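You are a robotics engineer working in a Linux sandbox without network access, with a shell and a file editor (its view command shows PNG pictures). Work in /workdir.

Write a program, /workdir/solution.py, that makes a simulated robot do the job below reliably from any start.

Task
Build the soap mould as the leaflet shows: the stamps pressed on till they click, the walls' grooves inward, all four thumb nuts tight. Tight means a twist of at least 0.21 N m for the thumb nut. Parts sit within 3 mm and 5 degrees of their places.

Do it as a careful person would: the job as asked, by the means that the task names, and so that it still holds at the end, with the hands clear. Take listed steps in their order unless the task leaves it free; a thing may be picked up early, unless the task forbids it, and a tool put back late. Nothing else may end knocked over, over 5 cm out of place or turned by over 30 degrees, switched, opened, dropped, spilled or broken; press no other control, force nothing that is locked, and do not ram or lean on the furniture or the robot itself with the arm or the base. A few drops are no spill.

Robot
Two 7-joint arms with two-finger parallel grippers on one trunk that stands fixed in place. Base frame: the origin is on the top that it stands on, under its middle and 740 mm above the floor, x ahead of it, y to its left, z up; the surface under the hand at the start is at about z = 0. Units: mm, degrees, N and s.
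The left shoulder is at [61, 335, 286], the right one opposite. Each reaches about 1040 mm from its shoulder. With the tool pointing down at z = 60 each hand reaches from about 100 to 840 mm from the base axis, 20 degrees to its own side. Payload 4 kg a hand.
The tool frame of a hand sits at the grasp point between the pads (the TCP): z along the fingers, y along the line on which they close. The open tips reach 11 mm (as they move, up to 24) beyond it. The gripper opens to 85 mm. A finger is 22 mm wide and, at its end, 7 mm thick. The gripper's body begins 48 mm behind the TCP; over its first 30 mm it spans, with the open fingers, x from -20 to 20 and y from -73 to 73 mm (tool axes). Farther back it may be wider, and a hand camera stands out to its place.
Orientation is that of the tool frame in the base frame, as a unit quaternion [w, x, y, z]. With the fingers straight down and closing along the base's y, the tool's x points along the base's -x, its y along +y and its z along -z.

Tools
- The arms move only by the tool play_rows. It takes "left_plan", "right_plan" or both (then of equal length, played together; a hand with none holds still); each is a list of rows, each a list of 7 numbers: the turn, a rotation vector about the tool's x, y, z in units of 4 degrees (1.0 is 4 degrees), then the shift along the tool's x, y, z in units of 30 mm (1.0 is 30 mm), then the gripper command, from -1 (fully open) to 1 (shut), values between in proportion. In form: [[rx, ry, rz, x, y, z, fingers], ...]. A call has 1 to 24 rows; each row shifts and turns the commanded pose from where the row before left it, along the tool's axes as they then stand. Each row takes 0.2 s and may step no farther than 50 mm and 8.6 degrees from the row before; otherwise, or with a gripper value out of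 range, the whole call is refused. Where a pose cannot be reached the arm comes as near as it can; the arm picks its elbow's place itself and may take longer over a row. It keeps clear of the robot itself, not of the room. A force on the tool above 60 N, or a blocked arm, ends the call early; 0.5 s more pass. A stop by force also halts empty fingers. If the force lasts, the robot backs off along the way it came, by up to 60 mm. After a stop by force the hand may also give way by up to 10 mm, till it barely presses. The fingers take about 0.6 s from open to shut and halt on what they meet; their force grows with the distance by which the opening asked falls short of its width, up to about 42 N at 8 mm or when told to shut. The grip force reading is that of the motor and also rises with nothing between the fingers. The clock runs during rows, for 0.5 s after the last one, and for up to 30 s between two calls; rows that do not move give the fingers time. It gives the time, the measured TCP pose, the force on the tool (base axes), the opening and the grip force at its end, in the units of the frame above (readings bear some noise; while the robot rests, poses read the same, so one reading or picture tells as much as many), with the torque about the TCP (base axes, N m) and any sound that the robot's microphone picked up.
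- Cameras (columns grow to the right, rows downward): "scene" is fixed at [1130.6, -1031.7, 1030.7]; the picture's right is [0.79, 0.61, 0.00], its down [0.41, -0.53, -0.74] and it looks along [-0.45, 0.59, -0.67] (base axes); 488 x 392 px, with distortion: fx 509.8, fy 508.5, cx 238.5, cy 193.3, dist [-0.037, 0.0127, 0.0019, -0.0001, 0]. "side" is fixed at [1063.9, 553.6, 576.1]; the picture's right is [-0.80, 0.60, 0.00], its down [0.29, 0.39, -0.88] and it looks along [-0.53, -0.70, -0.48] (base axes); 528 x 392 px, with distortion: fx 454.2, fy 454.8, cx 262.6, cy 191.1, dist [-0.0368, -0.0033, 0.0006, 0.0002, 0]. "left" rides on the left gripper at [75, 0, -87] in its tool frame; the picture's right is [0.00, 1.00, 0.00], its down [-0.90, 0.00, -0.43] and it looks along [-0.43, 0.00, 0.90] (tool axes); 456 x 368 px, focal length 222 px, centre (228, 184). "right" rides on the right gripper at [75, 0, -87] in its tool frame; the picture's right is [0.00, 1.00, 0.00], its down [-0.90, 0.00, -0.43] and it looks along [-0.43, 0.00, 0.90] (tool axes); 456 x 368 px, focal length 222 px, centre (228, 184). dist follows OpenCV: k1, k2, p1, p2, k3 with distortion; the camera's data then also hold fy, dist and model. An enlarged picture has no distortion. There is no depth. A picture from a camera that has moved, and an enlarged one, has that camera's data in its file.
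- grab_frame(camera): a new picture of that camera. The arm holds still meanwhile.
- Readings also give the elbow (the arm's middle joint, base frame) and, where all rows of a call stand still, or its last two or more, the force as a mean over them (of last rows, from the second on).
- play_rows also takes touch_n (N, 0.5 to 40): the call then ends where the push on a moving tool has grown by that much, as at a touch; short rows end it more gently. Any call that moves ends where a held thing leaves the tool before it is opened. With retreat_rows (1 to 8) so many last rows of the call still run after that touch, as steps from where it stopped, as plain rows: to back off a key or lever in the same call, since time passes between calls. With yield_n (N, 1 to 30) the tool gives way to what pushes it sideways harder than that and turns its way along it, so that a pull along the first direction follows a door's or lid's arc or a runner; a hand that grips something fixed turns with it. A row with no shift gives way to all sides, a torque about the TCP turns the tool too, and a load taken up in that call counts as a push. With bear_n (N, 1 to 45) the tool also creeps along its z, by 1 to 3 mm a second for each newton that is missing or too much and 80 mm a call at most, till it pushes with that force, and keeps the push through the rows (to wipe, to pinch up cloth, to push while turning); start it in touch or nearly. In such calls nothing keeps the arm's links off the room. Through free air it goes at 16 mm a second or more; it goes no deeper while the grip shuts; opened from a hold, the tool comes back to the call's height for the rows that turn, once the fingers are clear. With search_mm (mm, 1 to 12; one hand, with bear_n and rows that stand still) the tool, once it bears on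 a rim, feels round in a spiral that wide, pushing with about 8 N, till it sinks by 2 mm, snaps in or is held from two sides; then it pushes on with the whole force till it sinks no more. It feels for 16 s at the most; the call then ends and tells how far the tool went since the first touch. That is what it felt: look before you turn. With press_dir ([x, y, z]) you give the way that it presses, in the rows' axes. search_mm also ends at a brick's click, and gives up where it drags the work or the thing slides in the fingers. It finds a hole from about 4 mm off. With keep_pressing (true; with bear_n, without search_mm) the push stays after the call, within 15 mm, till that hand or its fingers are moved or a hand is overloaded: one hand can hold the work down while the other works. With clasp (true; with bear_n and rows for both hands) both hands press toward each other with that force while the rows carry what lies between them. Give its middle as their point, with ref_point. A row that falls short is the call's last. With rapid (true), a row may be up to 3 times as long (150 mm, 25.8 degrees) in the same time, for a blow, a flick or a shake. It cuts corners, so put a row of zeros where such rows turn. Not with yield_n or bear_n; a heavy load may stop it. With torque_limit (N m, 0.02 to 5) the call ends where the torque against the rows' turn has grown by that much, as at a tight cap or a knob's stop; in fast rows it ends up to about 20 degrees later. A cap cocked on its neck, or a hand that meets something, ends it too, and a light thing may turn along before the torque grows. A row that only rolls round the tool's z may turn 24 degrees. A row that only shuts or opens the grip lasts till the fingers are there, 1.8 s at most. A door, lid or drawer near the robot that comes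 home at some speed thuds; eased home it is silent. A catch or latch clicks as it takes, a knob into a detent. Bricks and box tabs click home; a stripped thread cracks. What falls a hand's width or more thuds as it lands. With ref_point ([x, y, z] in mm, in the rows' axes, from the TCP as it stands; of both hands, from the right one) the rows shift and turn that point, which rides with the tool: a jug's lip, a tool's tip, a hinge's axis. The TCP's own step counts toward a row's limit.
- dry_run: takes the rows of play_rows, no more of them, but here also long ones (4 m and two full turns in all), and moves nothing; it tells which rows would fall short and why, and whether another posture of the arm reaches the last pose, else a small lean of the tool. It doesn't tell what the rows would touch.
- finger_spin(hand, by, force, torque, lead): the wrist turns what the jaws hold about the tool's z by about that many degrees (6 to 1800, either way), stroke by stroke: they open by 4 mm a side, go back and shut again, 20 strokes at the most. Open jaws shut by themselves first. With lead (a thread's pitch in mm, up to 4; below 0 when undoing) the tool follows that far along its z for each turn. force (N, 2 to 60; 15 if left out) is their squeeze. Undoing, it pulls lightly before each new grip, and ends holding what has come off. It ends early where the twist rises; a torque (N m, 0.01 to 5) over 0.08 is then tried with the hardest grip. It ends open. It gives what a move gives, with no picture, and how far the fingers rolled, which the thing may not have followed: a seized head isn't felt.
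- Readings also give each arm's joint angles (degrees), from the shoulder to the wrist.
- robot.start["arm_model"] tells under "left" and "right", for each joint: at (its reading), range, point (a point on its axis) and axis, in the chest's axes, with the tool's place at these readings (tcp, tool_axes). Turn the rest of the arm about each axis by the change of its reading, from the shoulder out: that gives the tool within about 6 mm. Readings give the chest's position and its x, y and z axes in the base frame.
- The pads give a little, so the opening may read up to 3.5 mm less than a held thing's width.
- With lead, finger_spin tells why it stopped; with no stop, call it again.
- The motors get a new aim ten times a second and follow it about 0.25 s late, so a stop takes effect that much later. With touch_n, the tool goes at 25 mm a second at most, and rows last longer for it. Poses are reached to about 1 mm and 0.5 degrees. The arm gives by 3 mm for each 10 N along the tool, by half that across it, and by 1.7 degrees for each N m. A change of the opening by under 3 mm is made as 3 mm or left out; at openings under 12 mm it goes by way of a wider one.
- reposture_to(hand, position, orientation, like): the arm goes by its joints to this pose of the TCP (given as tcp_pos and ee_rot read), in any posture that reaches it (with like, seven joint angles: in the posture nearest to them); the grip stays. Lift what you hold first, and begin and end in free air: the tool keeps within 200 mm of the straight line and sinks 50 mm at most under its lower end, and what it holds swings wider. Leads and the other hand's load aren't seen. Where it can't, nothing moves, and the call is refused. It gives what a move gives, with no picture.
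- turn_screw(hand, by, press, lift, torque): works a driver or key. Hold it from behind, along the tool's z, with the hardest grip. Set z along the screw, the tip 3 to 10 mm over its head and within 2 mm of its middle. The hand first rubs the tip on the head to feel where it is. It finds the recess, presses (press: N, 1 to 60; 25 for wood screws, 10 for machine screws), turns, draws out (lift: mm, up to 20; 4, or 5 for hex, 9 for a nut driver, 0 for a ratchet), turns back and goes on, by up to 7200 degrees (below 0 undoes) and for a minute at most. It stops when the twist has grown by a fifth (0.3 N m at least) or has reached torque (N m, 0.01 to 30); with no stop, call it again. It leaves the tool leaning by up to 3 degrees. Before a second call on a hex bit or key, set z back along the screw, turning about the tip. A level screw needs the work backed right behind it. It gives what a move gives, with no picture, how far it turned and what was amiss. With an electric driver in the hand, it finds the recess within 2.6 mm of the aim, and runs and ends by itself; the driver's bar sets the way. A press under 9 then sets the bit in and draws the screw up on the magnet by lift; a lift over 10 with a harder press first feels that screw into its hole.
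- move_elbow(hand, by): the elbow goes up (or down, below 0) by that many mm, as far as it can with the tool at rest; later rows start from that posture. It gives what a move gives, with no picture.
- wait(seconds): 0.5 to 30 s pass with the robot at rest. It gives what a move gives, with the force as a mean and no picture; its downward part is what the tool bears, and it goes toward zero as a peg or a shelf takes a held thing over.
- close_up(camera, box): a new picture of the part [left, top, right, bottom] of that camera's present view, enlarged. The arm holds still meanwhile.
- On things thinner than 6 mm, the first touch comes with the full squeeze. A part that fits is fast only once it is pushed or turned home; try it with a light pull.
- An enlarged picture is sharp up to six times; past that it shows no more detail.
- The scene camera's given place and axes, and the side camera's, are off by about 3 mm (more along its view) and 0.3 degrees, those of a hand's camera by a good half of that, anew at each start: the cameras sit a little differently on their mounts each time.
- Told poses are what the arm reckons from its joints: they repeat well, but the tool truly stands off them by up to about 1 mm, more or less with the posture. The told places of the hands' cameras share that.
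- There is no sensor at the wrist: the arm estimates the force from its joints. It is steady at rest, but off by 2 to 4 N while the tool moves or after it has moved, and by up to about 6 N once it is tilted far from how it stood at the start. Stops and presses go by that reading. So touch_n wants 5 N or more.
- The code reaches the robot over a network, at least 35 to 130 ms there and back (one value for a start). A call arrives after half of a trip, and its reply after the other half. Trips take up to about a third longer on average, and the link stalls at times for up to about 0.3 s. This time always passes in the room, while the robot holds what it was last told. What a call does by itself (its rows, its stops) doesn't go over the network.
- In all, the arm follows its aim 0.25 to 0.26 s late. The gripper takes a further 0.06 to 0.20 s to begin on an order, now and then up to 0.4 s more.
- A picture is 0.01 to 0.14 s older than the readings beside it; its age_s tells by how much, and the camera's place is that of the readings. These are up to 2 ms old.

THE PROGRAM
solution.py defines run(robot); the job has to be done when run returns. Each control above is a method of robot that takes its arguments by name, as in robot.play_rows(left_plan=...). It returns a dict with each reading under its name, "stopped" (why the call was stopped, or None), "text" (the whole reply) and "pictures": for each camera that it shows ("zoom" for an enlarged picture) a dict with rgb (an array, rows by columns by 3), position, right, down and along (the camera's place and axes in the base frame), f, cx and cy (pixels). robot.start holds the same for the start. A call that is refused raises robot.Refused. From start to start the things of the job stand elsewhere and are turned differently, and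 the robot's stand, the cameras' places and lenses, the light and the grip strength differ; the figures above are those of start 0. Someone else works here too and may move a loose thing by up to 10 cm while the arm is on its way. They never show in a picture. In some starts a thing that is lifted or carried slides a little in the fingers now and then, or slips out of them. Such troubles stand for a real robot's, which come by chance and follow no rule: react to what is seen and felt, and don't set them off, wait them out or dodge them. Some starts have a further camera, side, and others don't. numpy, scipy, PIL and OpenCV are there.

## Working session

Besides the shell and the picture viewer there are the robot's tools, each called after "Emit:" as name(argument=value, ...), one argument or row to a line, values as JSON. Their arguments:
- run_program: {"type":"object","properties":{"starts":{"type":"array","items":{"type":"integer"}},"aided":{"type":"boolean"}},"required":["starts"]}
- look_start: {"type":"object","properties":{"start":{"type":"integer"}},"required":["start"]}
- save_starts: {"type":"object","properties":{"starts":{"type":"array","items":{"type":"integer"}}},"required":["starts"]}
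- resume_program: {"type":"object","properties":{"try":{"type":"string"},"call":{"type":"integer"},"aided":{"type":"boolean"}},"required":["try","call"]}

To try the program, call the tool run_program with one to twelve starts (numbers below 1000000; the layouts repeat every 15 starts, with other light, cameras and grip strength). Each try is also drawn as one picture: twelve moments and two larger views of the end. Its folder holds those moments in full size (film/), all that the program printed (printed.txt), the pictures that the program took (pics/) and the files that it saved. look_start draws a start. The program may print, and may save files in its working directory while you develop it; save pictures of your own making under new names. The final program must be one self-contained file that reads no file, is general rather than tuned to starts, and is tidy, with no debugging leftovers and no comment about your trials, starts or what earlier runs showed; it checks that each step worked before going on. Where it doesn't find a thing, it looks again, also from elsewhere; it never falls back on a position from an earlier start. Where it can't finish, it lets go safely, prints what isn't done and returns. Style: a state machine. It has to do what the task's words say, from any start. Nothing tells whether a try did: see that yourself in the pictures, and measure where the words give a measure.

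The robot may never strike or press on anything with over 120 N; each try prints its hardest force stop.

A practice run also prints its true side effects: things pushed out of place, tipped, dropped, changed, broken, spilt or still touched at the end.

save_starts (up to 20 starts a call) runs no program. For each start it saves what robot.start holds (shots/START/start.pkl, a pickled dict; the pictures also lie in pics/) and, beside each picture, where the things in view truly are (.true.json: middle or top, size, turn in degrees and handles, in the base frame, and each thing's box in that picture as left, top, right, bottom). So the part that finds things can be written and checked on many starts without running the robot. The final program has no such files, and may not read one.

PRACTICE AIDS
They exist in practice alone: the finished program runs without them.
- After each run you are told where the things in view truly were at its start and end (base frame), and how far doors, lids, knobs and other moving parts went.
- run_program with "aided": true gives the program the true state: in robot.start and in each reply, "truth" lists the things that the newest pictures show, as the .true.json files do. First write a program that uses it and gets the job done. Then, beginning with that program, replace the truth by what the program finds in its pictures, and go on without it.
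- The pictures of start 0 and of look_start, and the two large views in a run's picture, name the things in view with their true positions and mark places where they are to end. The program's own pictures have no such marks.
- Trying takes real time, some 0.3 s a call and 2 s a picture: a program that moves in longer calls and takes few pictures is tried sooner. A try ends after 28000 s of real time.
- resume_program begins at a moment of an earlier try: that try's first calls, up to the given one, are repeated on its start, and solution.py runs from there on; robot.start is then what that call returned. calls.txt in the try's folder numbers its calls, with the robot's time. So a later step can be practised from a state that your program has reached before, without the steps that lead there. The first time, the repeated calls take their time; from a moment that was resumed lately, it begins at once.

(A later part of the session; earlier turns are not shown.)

```bash
cd /workdir && ls && wc -l src/*.py
```

```text
__pycache__
build.sh
dev
log.txt
mont.py
pics
runs
shots
solution.py
src
start0
v
    18 src/00_head.py
   132 src/10_geometry.py
   197 src/20_arm.py
   148 src/30_picture.py
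   234 src/40_shapes.py
    59 src/45_kinds.py
   130 src/50_fitting.py
    99 src/52_scene.py
   496 src/55_finding.py
    83 src/60_grasps.py
   188 src/70_worker.py
   195 src/80_planning.py
   547 src/90_job.py
  2526 total
```

```bash
cd /workdir && cat src/90_job.py
```

```text
# ---------------------------------------------------------------- the job

FIRST_LOOKS = [(420, -90), (420, 90), (520, -250), (520, 250), (330, 0)]
STATIONS = [(x, y) for row, y in enumerate(range(-480, 481, 160)) for x in ((-20, 170), (170, -20))[row % 2]]
SURVEY_BOX, SURVEY_RAY = (76, 0, 380, 245), unit([(-0.17, 0, 1)])
SURVEY_VIEW = Z, 380, 0.1, SURVEY_RAY
FINGER_BOXES = ((88, 207, 184, 285), (272, 207, 368, 285))
ENTRY_SWAYS, ENTRY_DEPTH = (0.0, 0.9, 1.4, 1.9), 6.0
SEAT_PLAY, SEAT_TURN = (3.5, 3.5, 2.7), 5.0
NUT_TORQUE, NUT_PITCH = 0.3, 1.0
MOST_SETBACKS, MOST_PLANS = 8, 12


def directions_round(axis, count, slope=0.55):
    """Directions evenly spread round the upright, the first toward the axis."""
    return [unit(Z + slope * turn(Z * (heading(axis) + 360 * index / count)) @ X) for index in range(count)]


def sits_in(kind, place, seat):
    """Whether a part at this place is down in the seat, within the play that it has there."""
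    place = inverse(seat) @ place
    turned = swing(Z, place[:3, 2]) if kind.is_round else turn_of(place[:3, :3])
    return np.linalg.norm(place[:3, 3] / SEAT_PLAY) < 1 and np.linalg.norm(turned) < SEAT_TURN


class Job:
    """The state machine: each state is a method that gives the next state.

    find_mould -> survey -> choose -> inspect -> pick -> carry -> insert -> fasten -> done -> choose
    pick gives way to push where the fingers have no room.
    carry goes by way of hand_over where a part has to be turned; after a slip, hand_over and insert go back to it.
    fasten is press for a stamp, confirm for a slab, and tighten and confirm for a nut.
    With all parts home: choose -> review -> finish.
    A Setback leads from any state to recover and a new survey, and too many in a row lead to finish.
    """

    def __init__(self, robot):
        self.link = Link(robot)
        self.workers = left, right = [Worker(self.link, name) for name in ("left", "right")]
        self.scene = left.scene = right.scene = Scene([left.arm, right.arm])
        left.other, right.other = right, left
        self.worker, self.part = right, None
        self.setbacks = self.surveys = self.reviews = 0
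        self.random = np.random.default_rng(0)

    def run(self):
        """Steps through the states. A ValueError is a fit or a plan that had nothing to go on."""
        state = self.find_mould
        while state:
            try:
                state = state()
            except (Setback, ValueError) as setback:
                print(f"Setback: {setback}.")
                self.setbacks += 1
                state = self.recover if self.setbacks <= MOST_SETBACKS else self.finish

    def jitter(self, count):
        """Noise for the planners' costs, so that a step that failed is tried in another way."""
        return self.random.uniform(0, 6 * min(self.setbacks, 4), count)

    def use(self, worker):
        """Makes this the working hand, with the other one out of its way."""
        worker.other.park()
        self.worker = worker
        return worker

    def best_placed(self, point):
        """The worker that has a point most easily in reach."""
        tools = np.array([pose(point + Z * 100, tool_rotation(yaw)) for yaw in range(0, 360, 45)])
        return max(self.workers, key=lambda worker: min(worker.arm.ease(tools).max(), 20) + 2 * (worker is self.worker))

    def find_mould(self):
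        """Looks over the table for the mould's base, then calibrates both cameras on it."""
        for worker in self.workers:
            worker.open_to(FULL_OPENING)
            worker.move(glide(worker.tool, shifted(worker.tool, Z * max(400 - worker.tool[2, 3], 0))))
        worker, pictures = self.use(self.worker), []
        for x, y in FIRST_LOOKS:
            worker.travel(pose((x, y, 400), tool_rotation(worker.arm.side * -20)))
            pictures.append(worker.picture([0, 0, *worker.lens.size]))
            kit = find_base(pictures[-2:]) if len(pictures) > 1 else None
            if kit is not None:
                break
        else:
            raise Setback("the mould's base is not in sight")
        self.scene.mat = self.scene.kit = max((kit, kit @ spun(Z * 180)),
                                              key=lambda mat: edge_support(MAT, mat, pictures, slack=4)[0])
        kits = [self.calibrate(self.use(hand)) for hand in (worker, worker.other)]
        self.scene.mat = self.scene.kit = mean_pose(kits)
        return self.survey

    def calibrate(self, worker):
        """Calibrates a hand's camera on three views of the base, and gives the kit frame as it sees it."""
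        pictures = []
        for yaw in (0, -90, -180):
            rotation = tool_rotation(heading(self.scene.kit[:3, 0]) + worker.arm.side * (yaw - 30))
            aim = worker.lens.mount[:3, 3] + 330 * SURVEY_RAY[0]
            worker.travel(pose(apply(self.scene.kit, Z * BASE_TOP) - rotation @ aim, rotation))
            pictures.append(worker.picture(SURVEY_BOX))
        kit = calibrate(worker.lens, self.scene.kit, pictures, [worker.picture(box) for box in FINGER_BOXES])
        if edge_support(BASE, kit, pictures)[0] < 0.45:
            self.scene.kit = None
            raise Setback(f"the {worker.name} camera does not show the base clearly")
        measure_grey(worker.lens, kit, pictures)
        return kit

    def survey(self):
        """Finds the base and all loose parts anew."""
        scene, pictures = self.scene, self.table_pictures()
        self.find_kit_again(pictures)
        before, scene.parts = scene.parts, scene.seated()
        self.search_seats(pictures, before)
        wanted = {kind: len(kind.seats) - sum(part.kind is kind for part in scene.parts) for kind in KINDS}
        for find in (find_slabs, find_rounds):
            for kind, place in find(wanted, pictures, scene.mat, scene.things(), scene.empty):
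                scene.parts.append(self.identify(kind, place, before))
        return self.choose

    def table_pictures(self):
        """Takes pictures all over the table, each time from other places."""
        shift = self.random.uniform(-45, 45, 2) * (self.surveys > 0)
        self.surveys += 1
        spots, pictures = apply(self.scene.mat, [[[*(station + shift), MAT_TOP]] for station in STATIONS]), []
        costs = {worker: [worker.vantage(spot, *SURVEY_VIEW)[0] + 10 * (spot[0, 1] * worker.arm.side < 0)
                          for spot in spots] for worker in self.workers}
        for worker in (self.worker, self.worker.other):
            self.use(worker).open_to(FULL_OPENING)
            for spot in spots[np.less(costs[worker], costs[worker.other])][::int(worker.arm.side)]:
                with contextlib.suppress(NoWay):
                    worker.go_to_vantage(spot, *SURVEY_VIEW)
                    pictures.append(worker.picture(SURVEY_BOX))
        return pictures

    def search_seats(self, pictures, before):
        """Looks for slabs in the free seats of the present step: one that left the fingers may have fallen in.

        One that was known to be there before has been found to sit badly, and counts as loose.
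        """
        scene, kind = self.scene, self.open_steps()[0][0]
        for seat in scene.free_seats(kind) if kind in SLABS else ():
            views = views_of(apply(scene.kit, seat[:3, 3]), pictures)
            support, place = fit_in_seat(kind, scene.kit @ seat, views, scene.things())
            if support > 0.55:
                known = any(part.kind is kind and distance_between(part.place, place) < 6 for part in before)
                scene.parts.append(Part(kind, place, None if known else seat))

    def identify(self, kind, place, before):
        """The part for a find. What sits on a rod is a nut, and a close look tells kinds apart better than a survey."""
        for seat in self.scene.free_seats(NUTS) if kind.colour == NUTS.colour else ():
            if np.linalg.norm(apply(inverse(self.scene.kit @ seat), place[:3, 3]) * (1, 1, 0.3)) < 4:
                return Part(NUTS, pose(place[:3, 3]), seat)
        for part in before:
            if part.inspected and part.kind.colour == kind.colour and distance_between(part.place, place) < 3:
                return Part(part.kind, place, inspected=True)
        return Part(kind, place)

    def measure_kit(self, pictures, held=()):
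        """Follows the base, which creeps a little as parts go on. Tells whether the pictures show it there."""
        riders = [(part.kind.shape, part.seat) for part in self.scene.seated()]
        support, kit = fit_base(self.scene.kit, riders, pictures, held)
        if support > 0.43:
            self.scene.move_kit(kit)
        return support > 0.43

    def find_kit_again(self, pictures):
        """Measures the base anew, and searches for it if it has been moved."""
        if not self.measure_kit(pictures):
            kit = find_base(views_of(self.scene.kit[:3, 3], pictures))
            if kit is None:
                raise Setback("the mould's base is not in sight")
            self.scene.move_kit(max(kit @ HALF_TURNS[::2], key=lambda way: way[:3, 0] @ self.scene.kit[:3, 0]))

    def open_steps(self):
        """The steps of the leaflet that are not done."""
        return [step for step in STEPS if sum(part.home and part.kind in step for part in self.scene.parts)
                < sum(len(kind.seats) for kind in step)]

    def candidates(self, step):
        """The parts to go on with in a step. Those of a lacking part's colour count, as a survey can mix them up."""
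        lacking = [kind for kind in step if self.scene.free_seats(kind)]
        loose = self.scene.loose()
        parts = ([part for part in self.scene.seated() if part.kind in step and not part.home]
                 or [part for part in loose if part.kind in lacking]
                 or [part for part in loose if part.kind in look_alikes(lacking[0]) and not part.inspected])
        if not parts:
            raise Setback(f"no {lacking[0].name} is in sight")
        return parts

    def choose(self):
        """Takes the next part of the leaflet's first open step. One that lies on the mould is in the way, so first."""
        def rank(part):
            return (-np.clip(part.place[2, 3], BASE_TOP + 9, BAR_TOP),
                    self.best_placed(part.place[:3, 3]) is not self.worker, self.random.random() * self.setbacks)

        if not self.open_steps():
            return self.review
        self.part = min(self.candidates(self.open_steps()[0]), key=rank)
        return self.inspect if self.part.seat is None else self.fasten

    def inspect(self):
        """Looks closely at the part from several sides to learn just how it lies."""
        part, place, others = self.part, self.part.place, self.scene.things(self.part)
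        worker = self.use(self.best_placed(place[:3, 3]))
        worker.open_to(FULL_OPENING)
        if part.kind.is_round:
            outline = place[:3, 3] + box_corners((-20, -20, -20), (20, 20, 20))
            pictures = [worker.look_at(outline, way, 200) for way in directions_round(place[:3, 2], 3)]
            score, part.kind, place = fit_round(look_alikes(part.kind), place[:3, 3], pictures, others, [place])
        else:
            pictures = []
            for way in directions_round(np.cross(Z, place[:3, 0]), 2):
                pictures.append(worker.look_at(corners(part.kind.shape, place), way, 240))
                if part.kind.cue:
                    pictures.append(worker.picture_of(apply(place, box_corners((-35, -11, -23), (35, 11, 23)))))
            score, place = fit_slab(part.kind, place, pictures, others, len(HALF_TURNS))
        if score < 0.5:
            self.scene.empty.append(part.place[:3, 3])
            raise Setback(f"the {part.kind.name} is not where it was")
        part.place, part.inspected = right_way_up(part.kind, place, pictures, others), True
        return self.pick if part.kind in self.open_steps()[0] else self.choose

    def pick(self):
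        """Grips the part, after a last look at it between the open fingers, and lifts it."""
        part = self.part
        plan = plan_pick(part, [self.worker, self.worker.other], self.jitter)
        if plan is None:
            return self.push
        worker, part.place, grasp, opening = plan
        self.use(worker).open_to(opening)
        worker.travel(backed(part.place @ grasp.tool, APPROACH))
        part.place = self.aim_at(part.place, self.scene.things(part))
        self.take(part.place, grasp)
        worker.withdraw(Z)
        return self.carry

    def push(self):
        """Slides a part that leaves no room for the fingers elsewhere, if a new survey has not shown a way to it."""
        self.scene.felt = []
        worker = self.worker
        way = plan_push(worker, self.part, self.jitter) if self.setbacks > 1 else None
        if way is not None:
            worker.open_to(0)
            worker.travel(backed(way[0], APPROACH))
            if worker.reach_in(way[0]):
                worker.feel_to(way[1], 9)
                worker.feel_to(shifted(worker.tool, 4 * unit(way[0][:3, 3] - way[1][:3, 3])))
            worker.withdraw(Z)
        raise Setback(f"the {self.part.kind.name} left no room for the fingers")

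    def aim_at(self, place, others, doubt=0.7):
        """The part's pose as the working hand sees it now, where that agrees with the pose known."""
        part, shape = self.part, self.part.kind.shape
        picture = self.worker.picture_of(corners(shape, place))
        turns = np.array([2, 2, 0.01] if part.kind.is_round else [1, 0.3, 0.5])
        seen = fit_edges(shape, place, [picture], others, 3, np.r_[1, 1, 1, turns] * doubt)
        if edge_support(shape, seen, [picture], others)[0] < 0.45:
            raise Setback(f"the {part.kind.name} is not where it was")
        return seen

    def take(self, place, grasp):
        """Reaches in and grips the part that is at this place."""
        worker, part, goal = self.worker, self.part, place @ grasp.tool
        if not worker.reach_in(goal):
            self.scene.felt.append((Shape(list(finger_boxes(worker.opening))[:2]), backed(worker.tool, -36)))
            raise Setback(f"the fingers met something on their way to the {part.kind.name}")
        worker.settle(goal, tolerance=0.7)
        worker.close_on(part, grasp.taken_at(inverse(place) @ worker.tool))

    def look_at_hold(self, doubt=(1, 0, 0, 0, 0, 0)):
        """Measures how the part sits in the fingers, and tells whether it has stayed as it was.

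        The hand's own camera sees a slab edge on: that shows a slip, but how it went only if it went straight down.
        A slab that has sunk to the finger tips is not carried any farther.
        """
        worker, kind = self.worker, self.part.kind
        worker.check_grip()
        picture = worker.picture_of(corners(kind.shape, worker.held_place))
        expected = picture.tool @ inverse(worker.hold.grasp.tool)
        if not kind.is_round:
            expected = fit_between_pads(kind, expected, picture, doubt)
        support, place = fit_held(kind, expected, picture)
        if kind.is_round and support < 0.4:
            raise Setback(f"the {kind.name} is not clearly seen in the fingers")
        stayed = support > 0.4 and edge_shift(kind.shape, expected, place, picture) < 2.6
        _, _, sinking, _, pitch, _ = step_between(inverse(place) @ picture.tool, inverse(expected) @ picture.tool)
        sunk = not kind.is_round and support > 0.6 and sinking > 10 and abs(pitch) < 4
        if stayed or sunk or kind.is_round:
            place = place if sunk or kind.is_round else expected
            worker.hold.grasp = Grasp(inverse(place) @ picture.tool, worker.hold.grasp.width)
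        if sunk:
            raise Setback(f"the {kind.name} is sliding out of the fingers")
        return stayed

    def look_from_side(self):
        """Shows a slab that has slipped to the other hand's camera, to learn how it sits now."""
        worker = self.worker
        worker.feel_to(shifted(worker.tool, Z * 40), 25)
        worker.travel(pose(self.scene.kit[:3, 3] + (60, 60 * worker.arm.side, 200), tool_rotation(180)))
        outline = apply(worker.tool, list(itertools.product((-150, 150), (0,), (-25, 85))))
        picture = worker.other.look_at(outline, 0.7 * Z - worker.arm.side * Y, 260)
        worker.other.park()
        worker.check_grip()
        support, place = fit_from_side(self.part.kind, worker.held_place, worker.tool, worker.opening, picture)
        if support < 0.45:
            raise Setback(f"the {self.part.kind.name} is not clearly seen in the fingers")
        worker.hold.grasp = worker.hold.grasp.taken_at(inverse(place) @ worker.tool)
        self.look_at_hold((1, 0.7, 0.7, 0.15, 0.15, 0.15))

    def carry(self):
        """Decides whether this hand can put the part in, or the other one has to take it."""
        hold = self.worker.hold
        if (not self.look_at_hold() or hold.tries > 1) and not self.part.kind.is_round:
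            self.look_from_side()
        hold.plans += 1
        if hold.plans > MOST_PLANS:
            raise Setback(f"the {self.part.kind.name} keeps slipping")
        _, seat, _, _ = plan_seating(self.worker, self.part, hold.grasp)
        return self.hand_over if seat is None else self.insert

    def hand_over(self):
        """Holds the part out for the other hand, which takes it from its upper side."""
        giver, receiver, part = self.worker, self.worker.other, self.part
        _, grasp, twin = best_second_grasp(part.kind, giver.hold.grasp,
                                           functools.cache(lambda grasp: plan_seating(receiver, part, grasp)[0]))
        meeting = grasp and plan_meeting(giver, Grasp(twin @ grasp.tool, grasp.width), self.jitter)
        if meeting is None:
            raise Setback(f"the {part.kind.name} cannot be handed over")
        giver.travel(meeting @ giver.hold.grasp.tool)
        if not self.look_at_hold():
            return self.carry
        place, others = giver.held_place @ twin, [(gripper_shape(round(giver.opening)), giver.tool)]
        self.worker = receiver
        receiver.open_to(grasp.width + 12)
        receiver.travel(backed(place @ grasp.tool, 110))
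        place = self.aim_at(place, others, 1.5)
        if part.kind.cue:
            seen = right_way_up(part.kind, place, [receiver.picture_of(apply(place, part.kind.cue.points))], others)
            if seen is not place:
                giver.hold.grasp = Grasp(inverse(seen) @ place @ giver.hold.grasp.tool, giver.hold.grasp.width)
                self.use(giver)
                return self.carry
        if not receiver.reach_in(backed(place @ grasp.tool, APPROACH)):
            raise Setback("the hands touched")
        giver.check_grip()
        self.take(self.aim_at(place, others, 1.5), grasp)
        giver.hold = None
        giver.let_go(giver.opening + RELEASE_ROOMS[0][0], -giver.tool[:3, 2])
        giver.feel_to(backed(giver.tool, 40), 15)
        giver.park()
        return self.carry

    def look_at_mould(self):
        """Measures the base, and the play of the walls and dividers on it, as the working hand sees them now."""
        worker, scene = self.worker, self.scene
        pictures = [worker.picture_of(corners(BASE, scene.kit))]
        held = [(self.part.kind.shape, worker.held_place)]
        if not self.measure_kit(pictures, held):
            raise Setback("the mould's base is not where it was")
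        for part in scene.seated():
            if part.kind in SLABS[:3]:
                part.place = fit_edges(part.kind.shape, scene.kit @ part.seat, pictures,
                                       held + scene.things(part, self.part), 1.5, (0.6, 0.6, 0.05, 0.05, 0.02, 0.3))

    def insert(self):
        """Brings the part over its seat and lowers it, checking that it goes in."""
        worker, part, scene, kind = self.worker, self.part, self.scene, self.part.kind
        _, seat, tool, opening = plan_seating(worker, part, worker.hold.grasp)
        target = inverse(scene.kit) @ tool @ inverse(worker.hold.grasp.tool)
        worker.travel(backed(shifted(tool, (scene.kit[:3, 3] - tool[:3, 3]) * (0.4, 0.4, 0) + Z * 60), 110))
        if not self.look_at_hold():
            return self.carry
        self.look_at_mould()
        place, entry = scene.kit @ target, kind.entry - kind.halt
        mouth = shifted(scene.fitted(kind, target), Z * entry)
        worker.travel(shifted(mouth, Z * 18) @ worker.hold.grasp.tool)
        if not self.look_at_hold():
            return self.carry
        self.link.heard, sway = "", ENTRY_SWAYS[worker.hold.tries]
        worker.hold.tries += 1
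        seated = self.enter(mouth, min(entry, ENTRY_DEPTH), sway) and self.lower(place)
        if not seated and "snap" not in self.link.heard:
            worker.feel_to(shifted(worker.tool, Z * (entry + 15 - self.heights_over(place).min())), 25)
            if worker.hold.tries == len(ENTRY_SWAYS):
                raise Setback(f"the {kind.name} does not go in")
            return self.carry
        worker.let_go(opening, unit(Z - worker.tool[:3, 2]) if kind.is_round else Z)
        part.seat, part.place = seat, scene.kit @ shifted(seat, Z * kind.halt)
        return self.fasten

    def heights_over(self, place):
        """How far each corner of the held part is above its own in that place."""
        shape = self.part.kind.shape
        return (corners(shape, self.worker.held_place) - corners(shape, place))[:, 2]

    def enter(self, mouth, depth, sway):
        """Lowers the held part by depth into the mouth, circling by sway, and tells whether all of it went in."""
        worker, span = self.worker, self.part.kind.shape.high[0]
        above = shifted(mouth, Z * 2.5) @ worker.hold.grasp.tool
        if not worker.feel_to(above, 14):
            return False
        worker.settle(above, span)
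        way = []
        for share in np.linspace(0, 1, 25 if sway else 5)[1:]:
            angle, radius = 8 * math.pi * share, sway * min(1, 8 * (1 - share))
            step = [radius * math.cos(angle), radius * math.sin(angle), 1 - share * (depth + 1),
                    0, 0, 0.4 * radius * math.sin(0.6 * angle)]
            way.append(nudged(mouth, np.array(step)) @ worker.hold.grasp.tool)
        worker.move(way, touch_n=14 if sway else 8)
        trusted = self.look_at_hold() or self.part.kind.is_round or sway == ENTRY_SWAYS[-1]
        return trusted and self.heights_over(mouth).max() < -0.5 * depth

    def lower(self, place):
        """Lowers the held part till it rests, and tells whether that is in the place."""
        worker, height = self.worker, math.inf
        for force in (7, 9, 12):
            worker.feel_to(shifted(place, -Z * 2) @ worker.hold.grasp.tool, force)
            before, height = height, self.heights_over(place).mean()
            if height < 1.2 or before - height < 2:
                break
            worker.move([shifted(worker.tool, Z * 2)])
        if not self.part.kind.is_round:
            return height < 6
        self.look_at_hold()
        return self.heights_over(place).max() < 2

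    def fasten(self):
        """Decides what a part that is on its seat needs yet."""
        return self.press if self.part.kind in STAMPS else self.tighten if self.part.kind is NUTS else self.confirm

    def over_part(self, grasp):
        """Brings the better placed hand above the seated part, for a grasp from straight above."""
        part = self.part
        for worker in (self.worker, self.worker.other):
            _, _, tool, _ = plan_release(worker, part, grasp, [part.place])
            if tool is not None:
                self.use(worker).travel(backed(tool, APPROACH))
                return worker, tool
        raise Setback(f"the {part.kind.name} in the mould is out of reach")

    def press(self):
        """Presses the stamp down with the shut finger tips till it clicks. If no click is heard, a look decides."""
        if "snap" not in self.link.heard:
            worker, tool = self.over_part(Grasp(pose(Z * (6 + tip_reach(0)), DOWN), 0))
            worker.open_to(0)
            worker.feel_to(shifted(tool, -Z * 4), 6)
            for force in (30, 45):
                if "snap" not in self.link.heard:
                    worker.play([], rest=20, bear_n=force)
            worker.withdraw(Z, APPROACH)
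        return self.done if "snap" in self.link.heard else self.confirm

    def tighten(self):
        """Runs the nut down its rod till the twist is well over what counts as tight."""
        part = self.part
        grasp = Grasp(*rim_grasp(NUT, 0, 6.5))
        self.worker.open_to(grasp.width + 14)
        worker, tool = self.over_part(grasp)
        worker.open_to(grasp.width + 14)
        seat, part.seat = part.seat, None
        part.place, part.seat = self.aim_at(tool @ inverse(grasp.tool), self.scene.things(part)), seat
        goal = pose(apply(part.place, grasp.tool[:3, 3]), tool[:3, :3])
        if not worker.reach_in(goal):
            raise Setback("the fingers met something on their way to the thumb nut")
        worker.settle(goal)
        for _ in range(5):
            reply = self.link.call("finger_spin", hand=worker.name, by=1800, force=30,
                                   torque=NUT_TORQUE, lead=NUT_PITCH)
            tight = "rose to the torque" in reply["text"]
            if tight or "nothing" in reply["text"]:
                break
        part.place = shifted(part.place, Z * (worker.tool[2, 3] - goal[2, 3]))
        worker.let_go(grasp.width + 14, Z)
        if not tight:
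            raise Setback("the thumb nut did not come tight")
        return self.confirm

    def confirm(self):
        """Looks whether the part sits in its seat: from two sides, and from two more if that leaves a doubt."""
        part, scene, worker = self.part, self.scene, self.worker
        worker.open_to(FULL_OPENING)
        outline, pictures, overviews = corners(part.kind.shape, part.place), [], []
        for axis in (part.place[:3, 1], part.place[:3, 0] + part.place[:3, 1]):
            for way in directions_round(axis, 2, 0.35):
                pictures.append(worker.look_at(outline, way, 240))
                overviews.append(worker.picture_of(corners(BASE, scene.kit)))
            self.measure_kit(overviews)
            support, part.place = fit_in_seat(part.kind, scene.kit @ part.seat, pictures, scene.things(part))
            if support > 0.5 and sits_in(part.kind, part.place, scene.kit @ part.seat):
                return self.done
        part.seat = None
        raise Setback(f"the {part.kind.name} does not sit right")

    def done(self):
        """Books the part as home."""
        part = self.part
        if part.kind in STAMPS:
            part.place = self.scene.kit @ part.seat
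        part.home, self.setbacks, self.scene.felt = True, 0, []
        return self.choose

    def review(self):
        """Has each nut tried once more, since tightening one can slacken another."""
        if self.reviews:
            return self.finish
        self.reviews += 1
        for part in self.scene.seated(NUTS):
            part.home = False
        return self.choose

    def free_hands(self):
        """Lays down what a hand holds, and brings both hands into free air."""
        for worker in sorted(self.workers, key=lambda worker: worker.hold is not None):
            with contextlib.suppress(Setback):
                worker.check_grip()
            if not worker.hold:
                worker.let_go(min(worker.opening + 10, FULL_OPENING), -worker.tool[:3, 2])
                worker.park()
                continue
            worker.withdraw(Z)
            tool, opening = plan_setting_down(worker)
            worker.travel(shifted(tool, Z * APPROACH))
            worker.reach_in(shifted(tool, -Z * 2))
            worker.let_go(opening, -worker.tool[:3, 2])

    def recover(self):
        self.free_hands()
        return self.find_mould if self.scene.kit is None else self.survey

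    def finish(self):
        """Leaves the hands clear, and tells what is not done."""
        try:
            self.free_hands()
            for worker in self.workers:
                worker.park()
        except (Setback, ValueError) as setback:
            print(f"The hands could not be cleared: {setback}.")
        for kind in KINDS:
            lacking = len(kind.seats) - sum(part.home for part in self.scene.seated(kind))
            if lacking:
                print(f"Not done: {lacking} of {len(kind.seats)}, {kind.name}.")
        if not self.open_steps():
            print("The mould is built.")


def run(robot):
    Job(robot).run()
```

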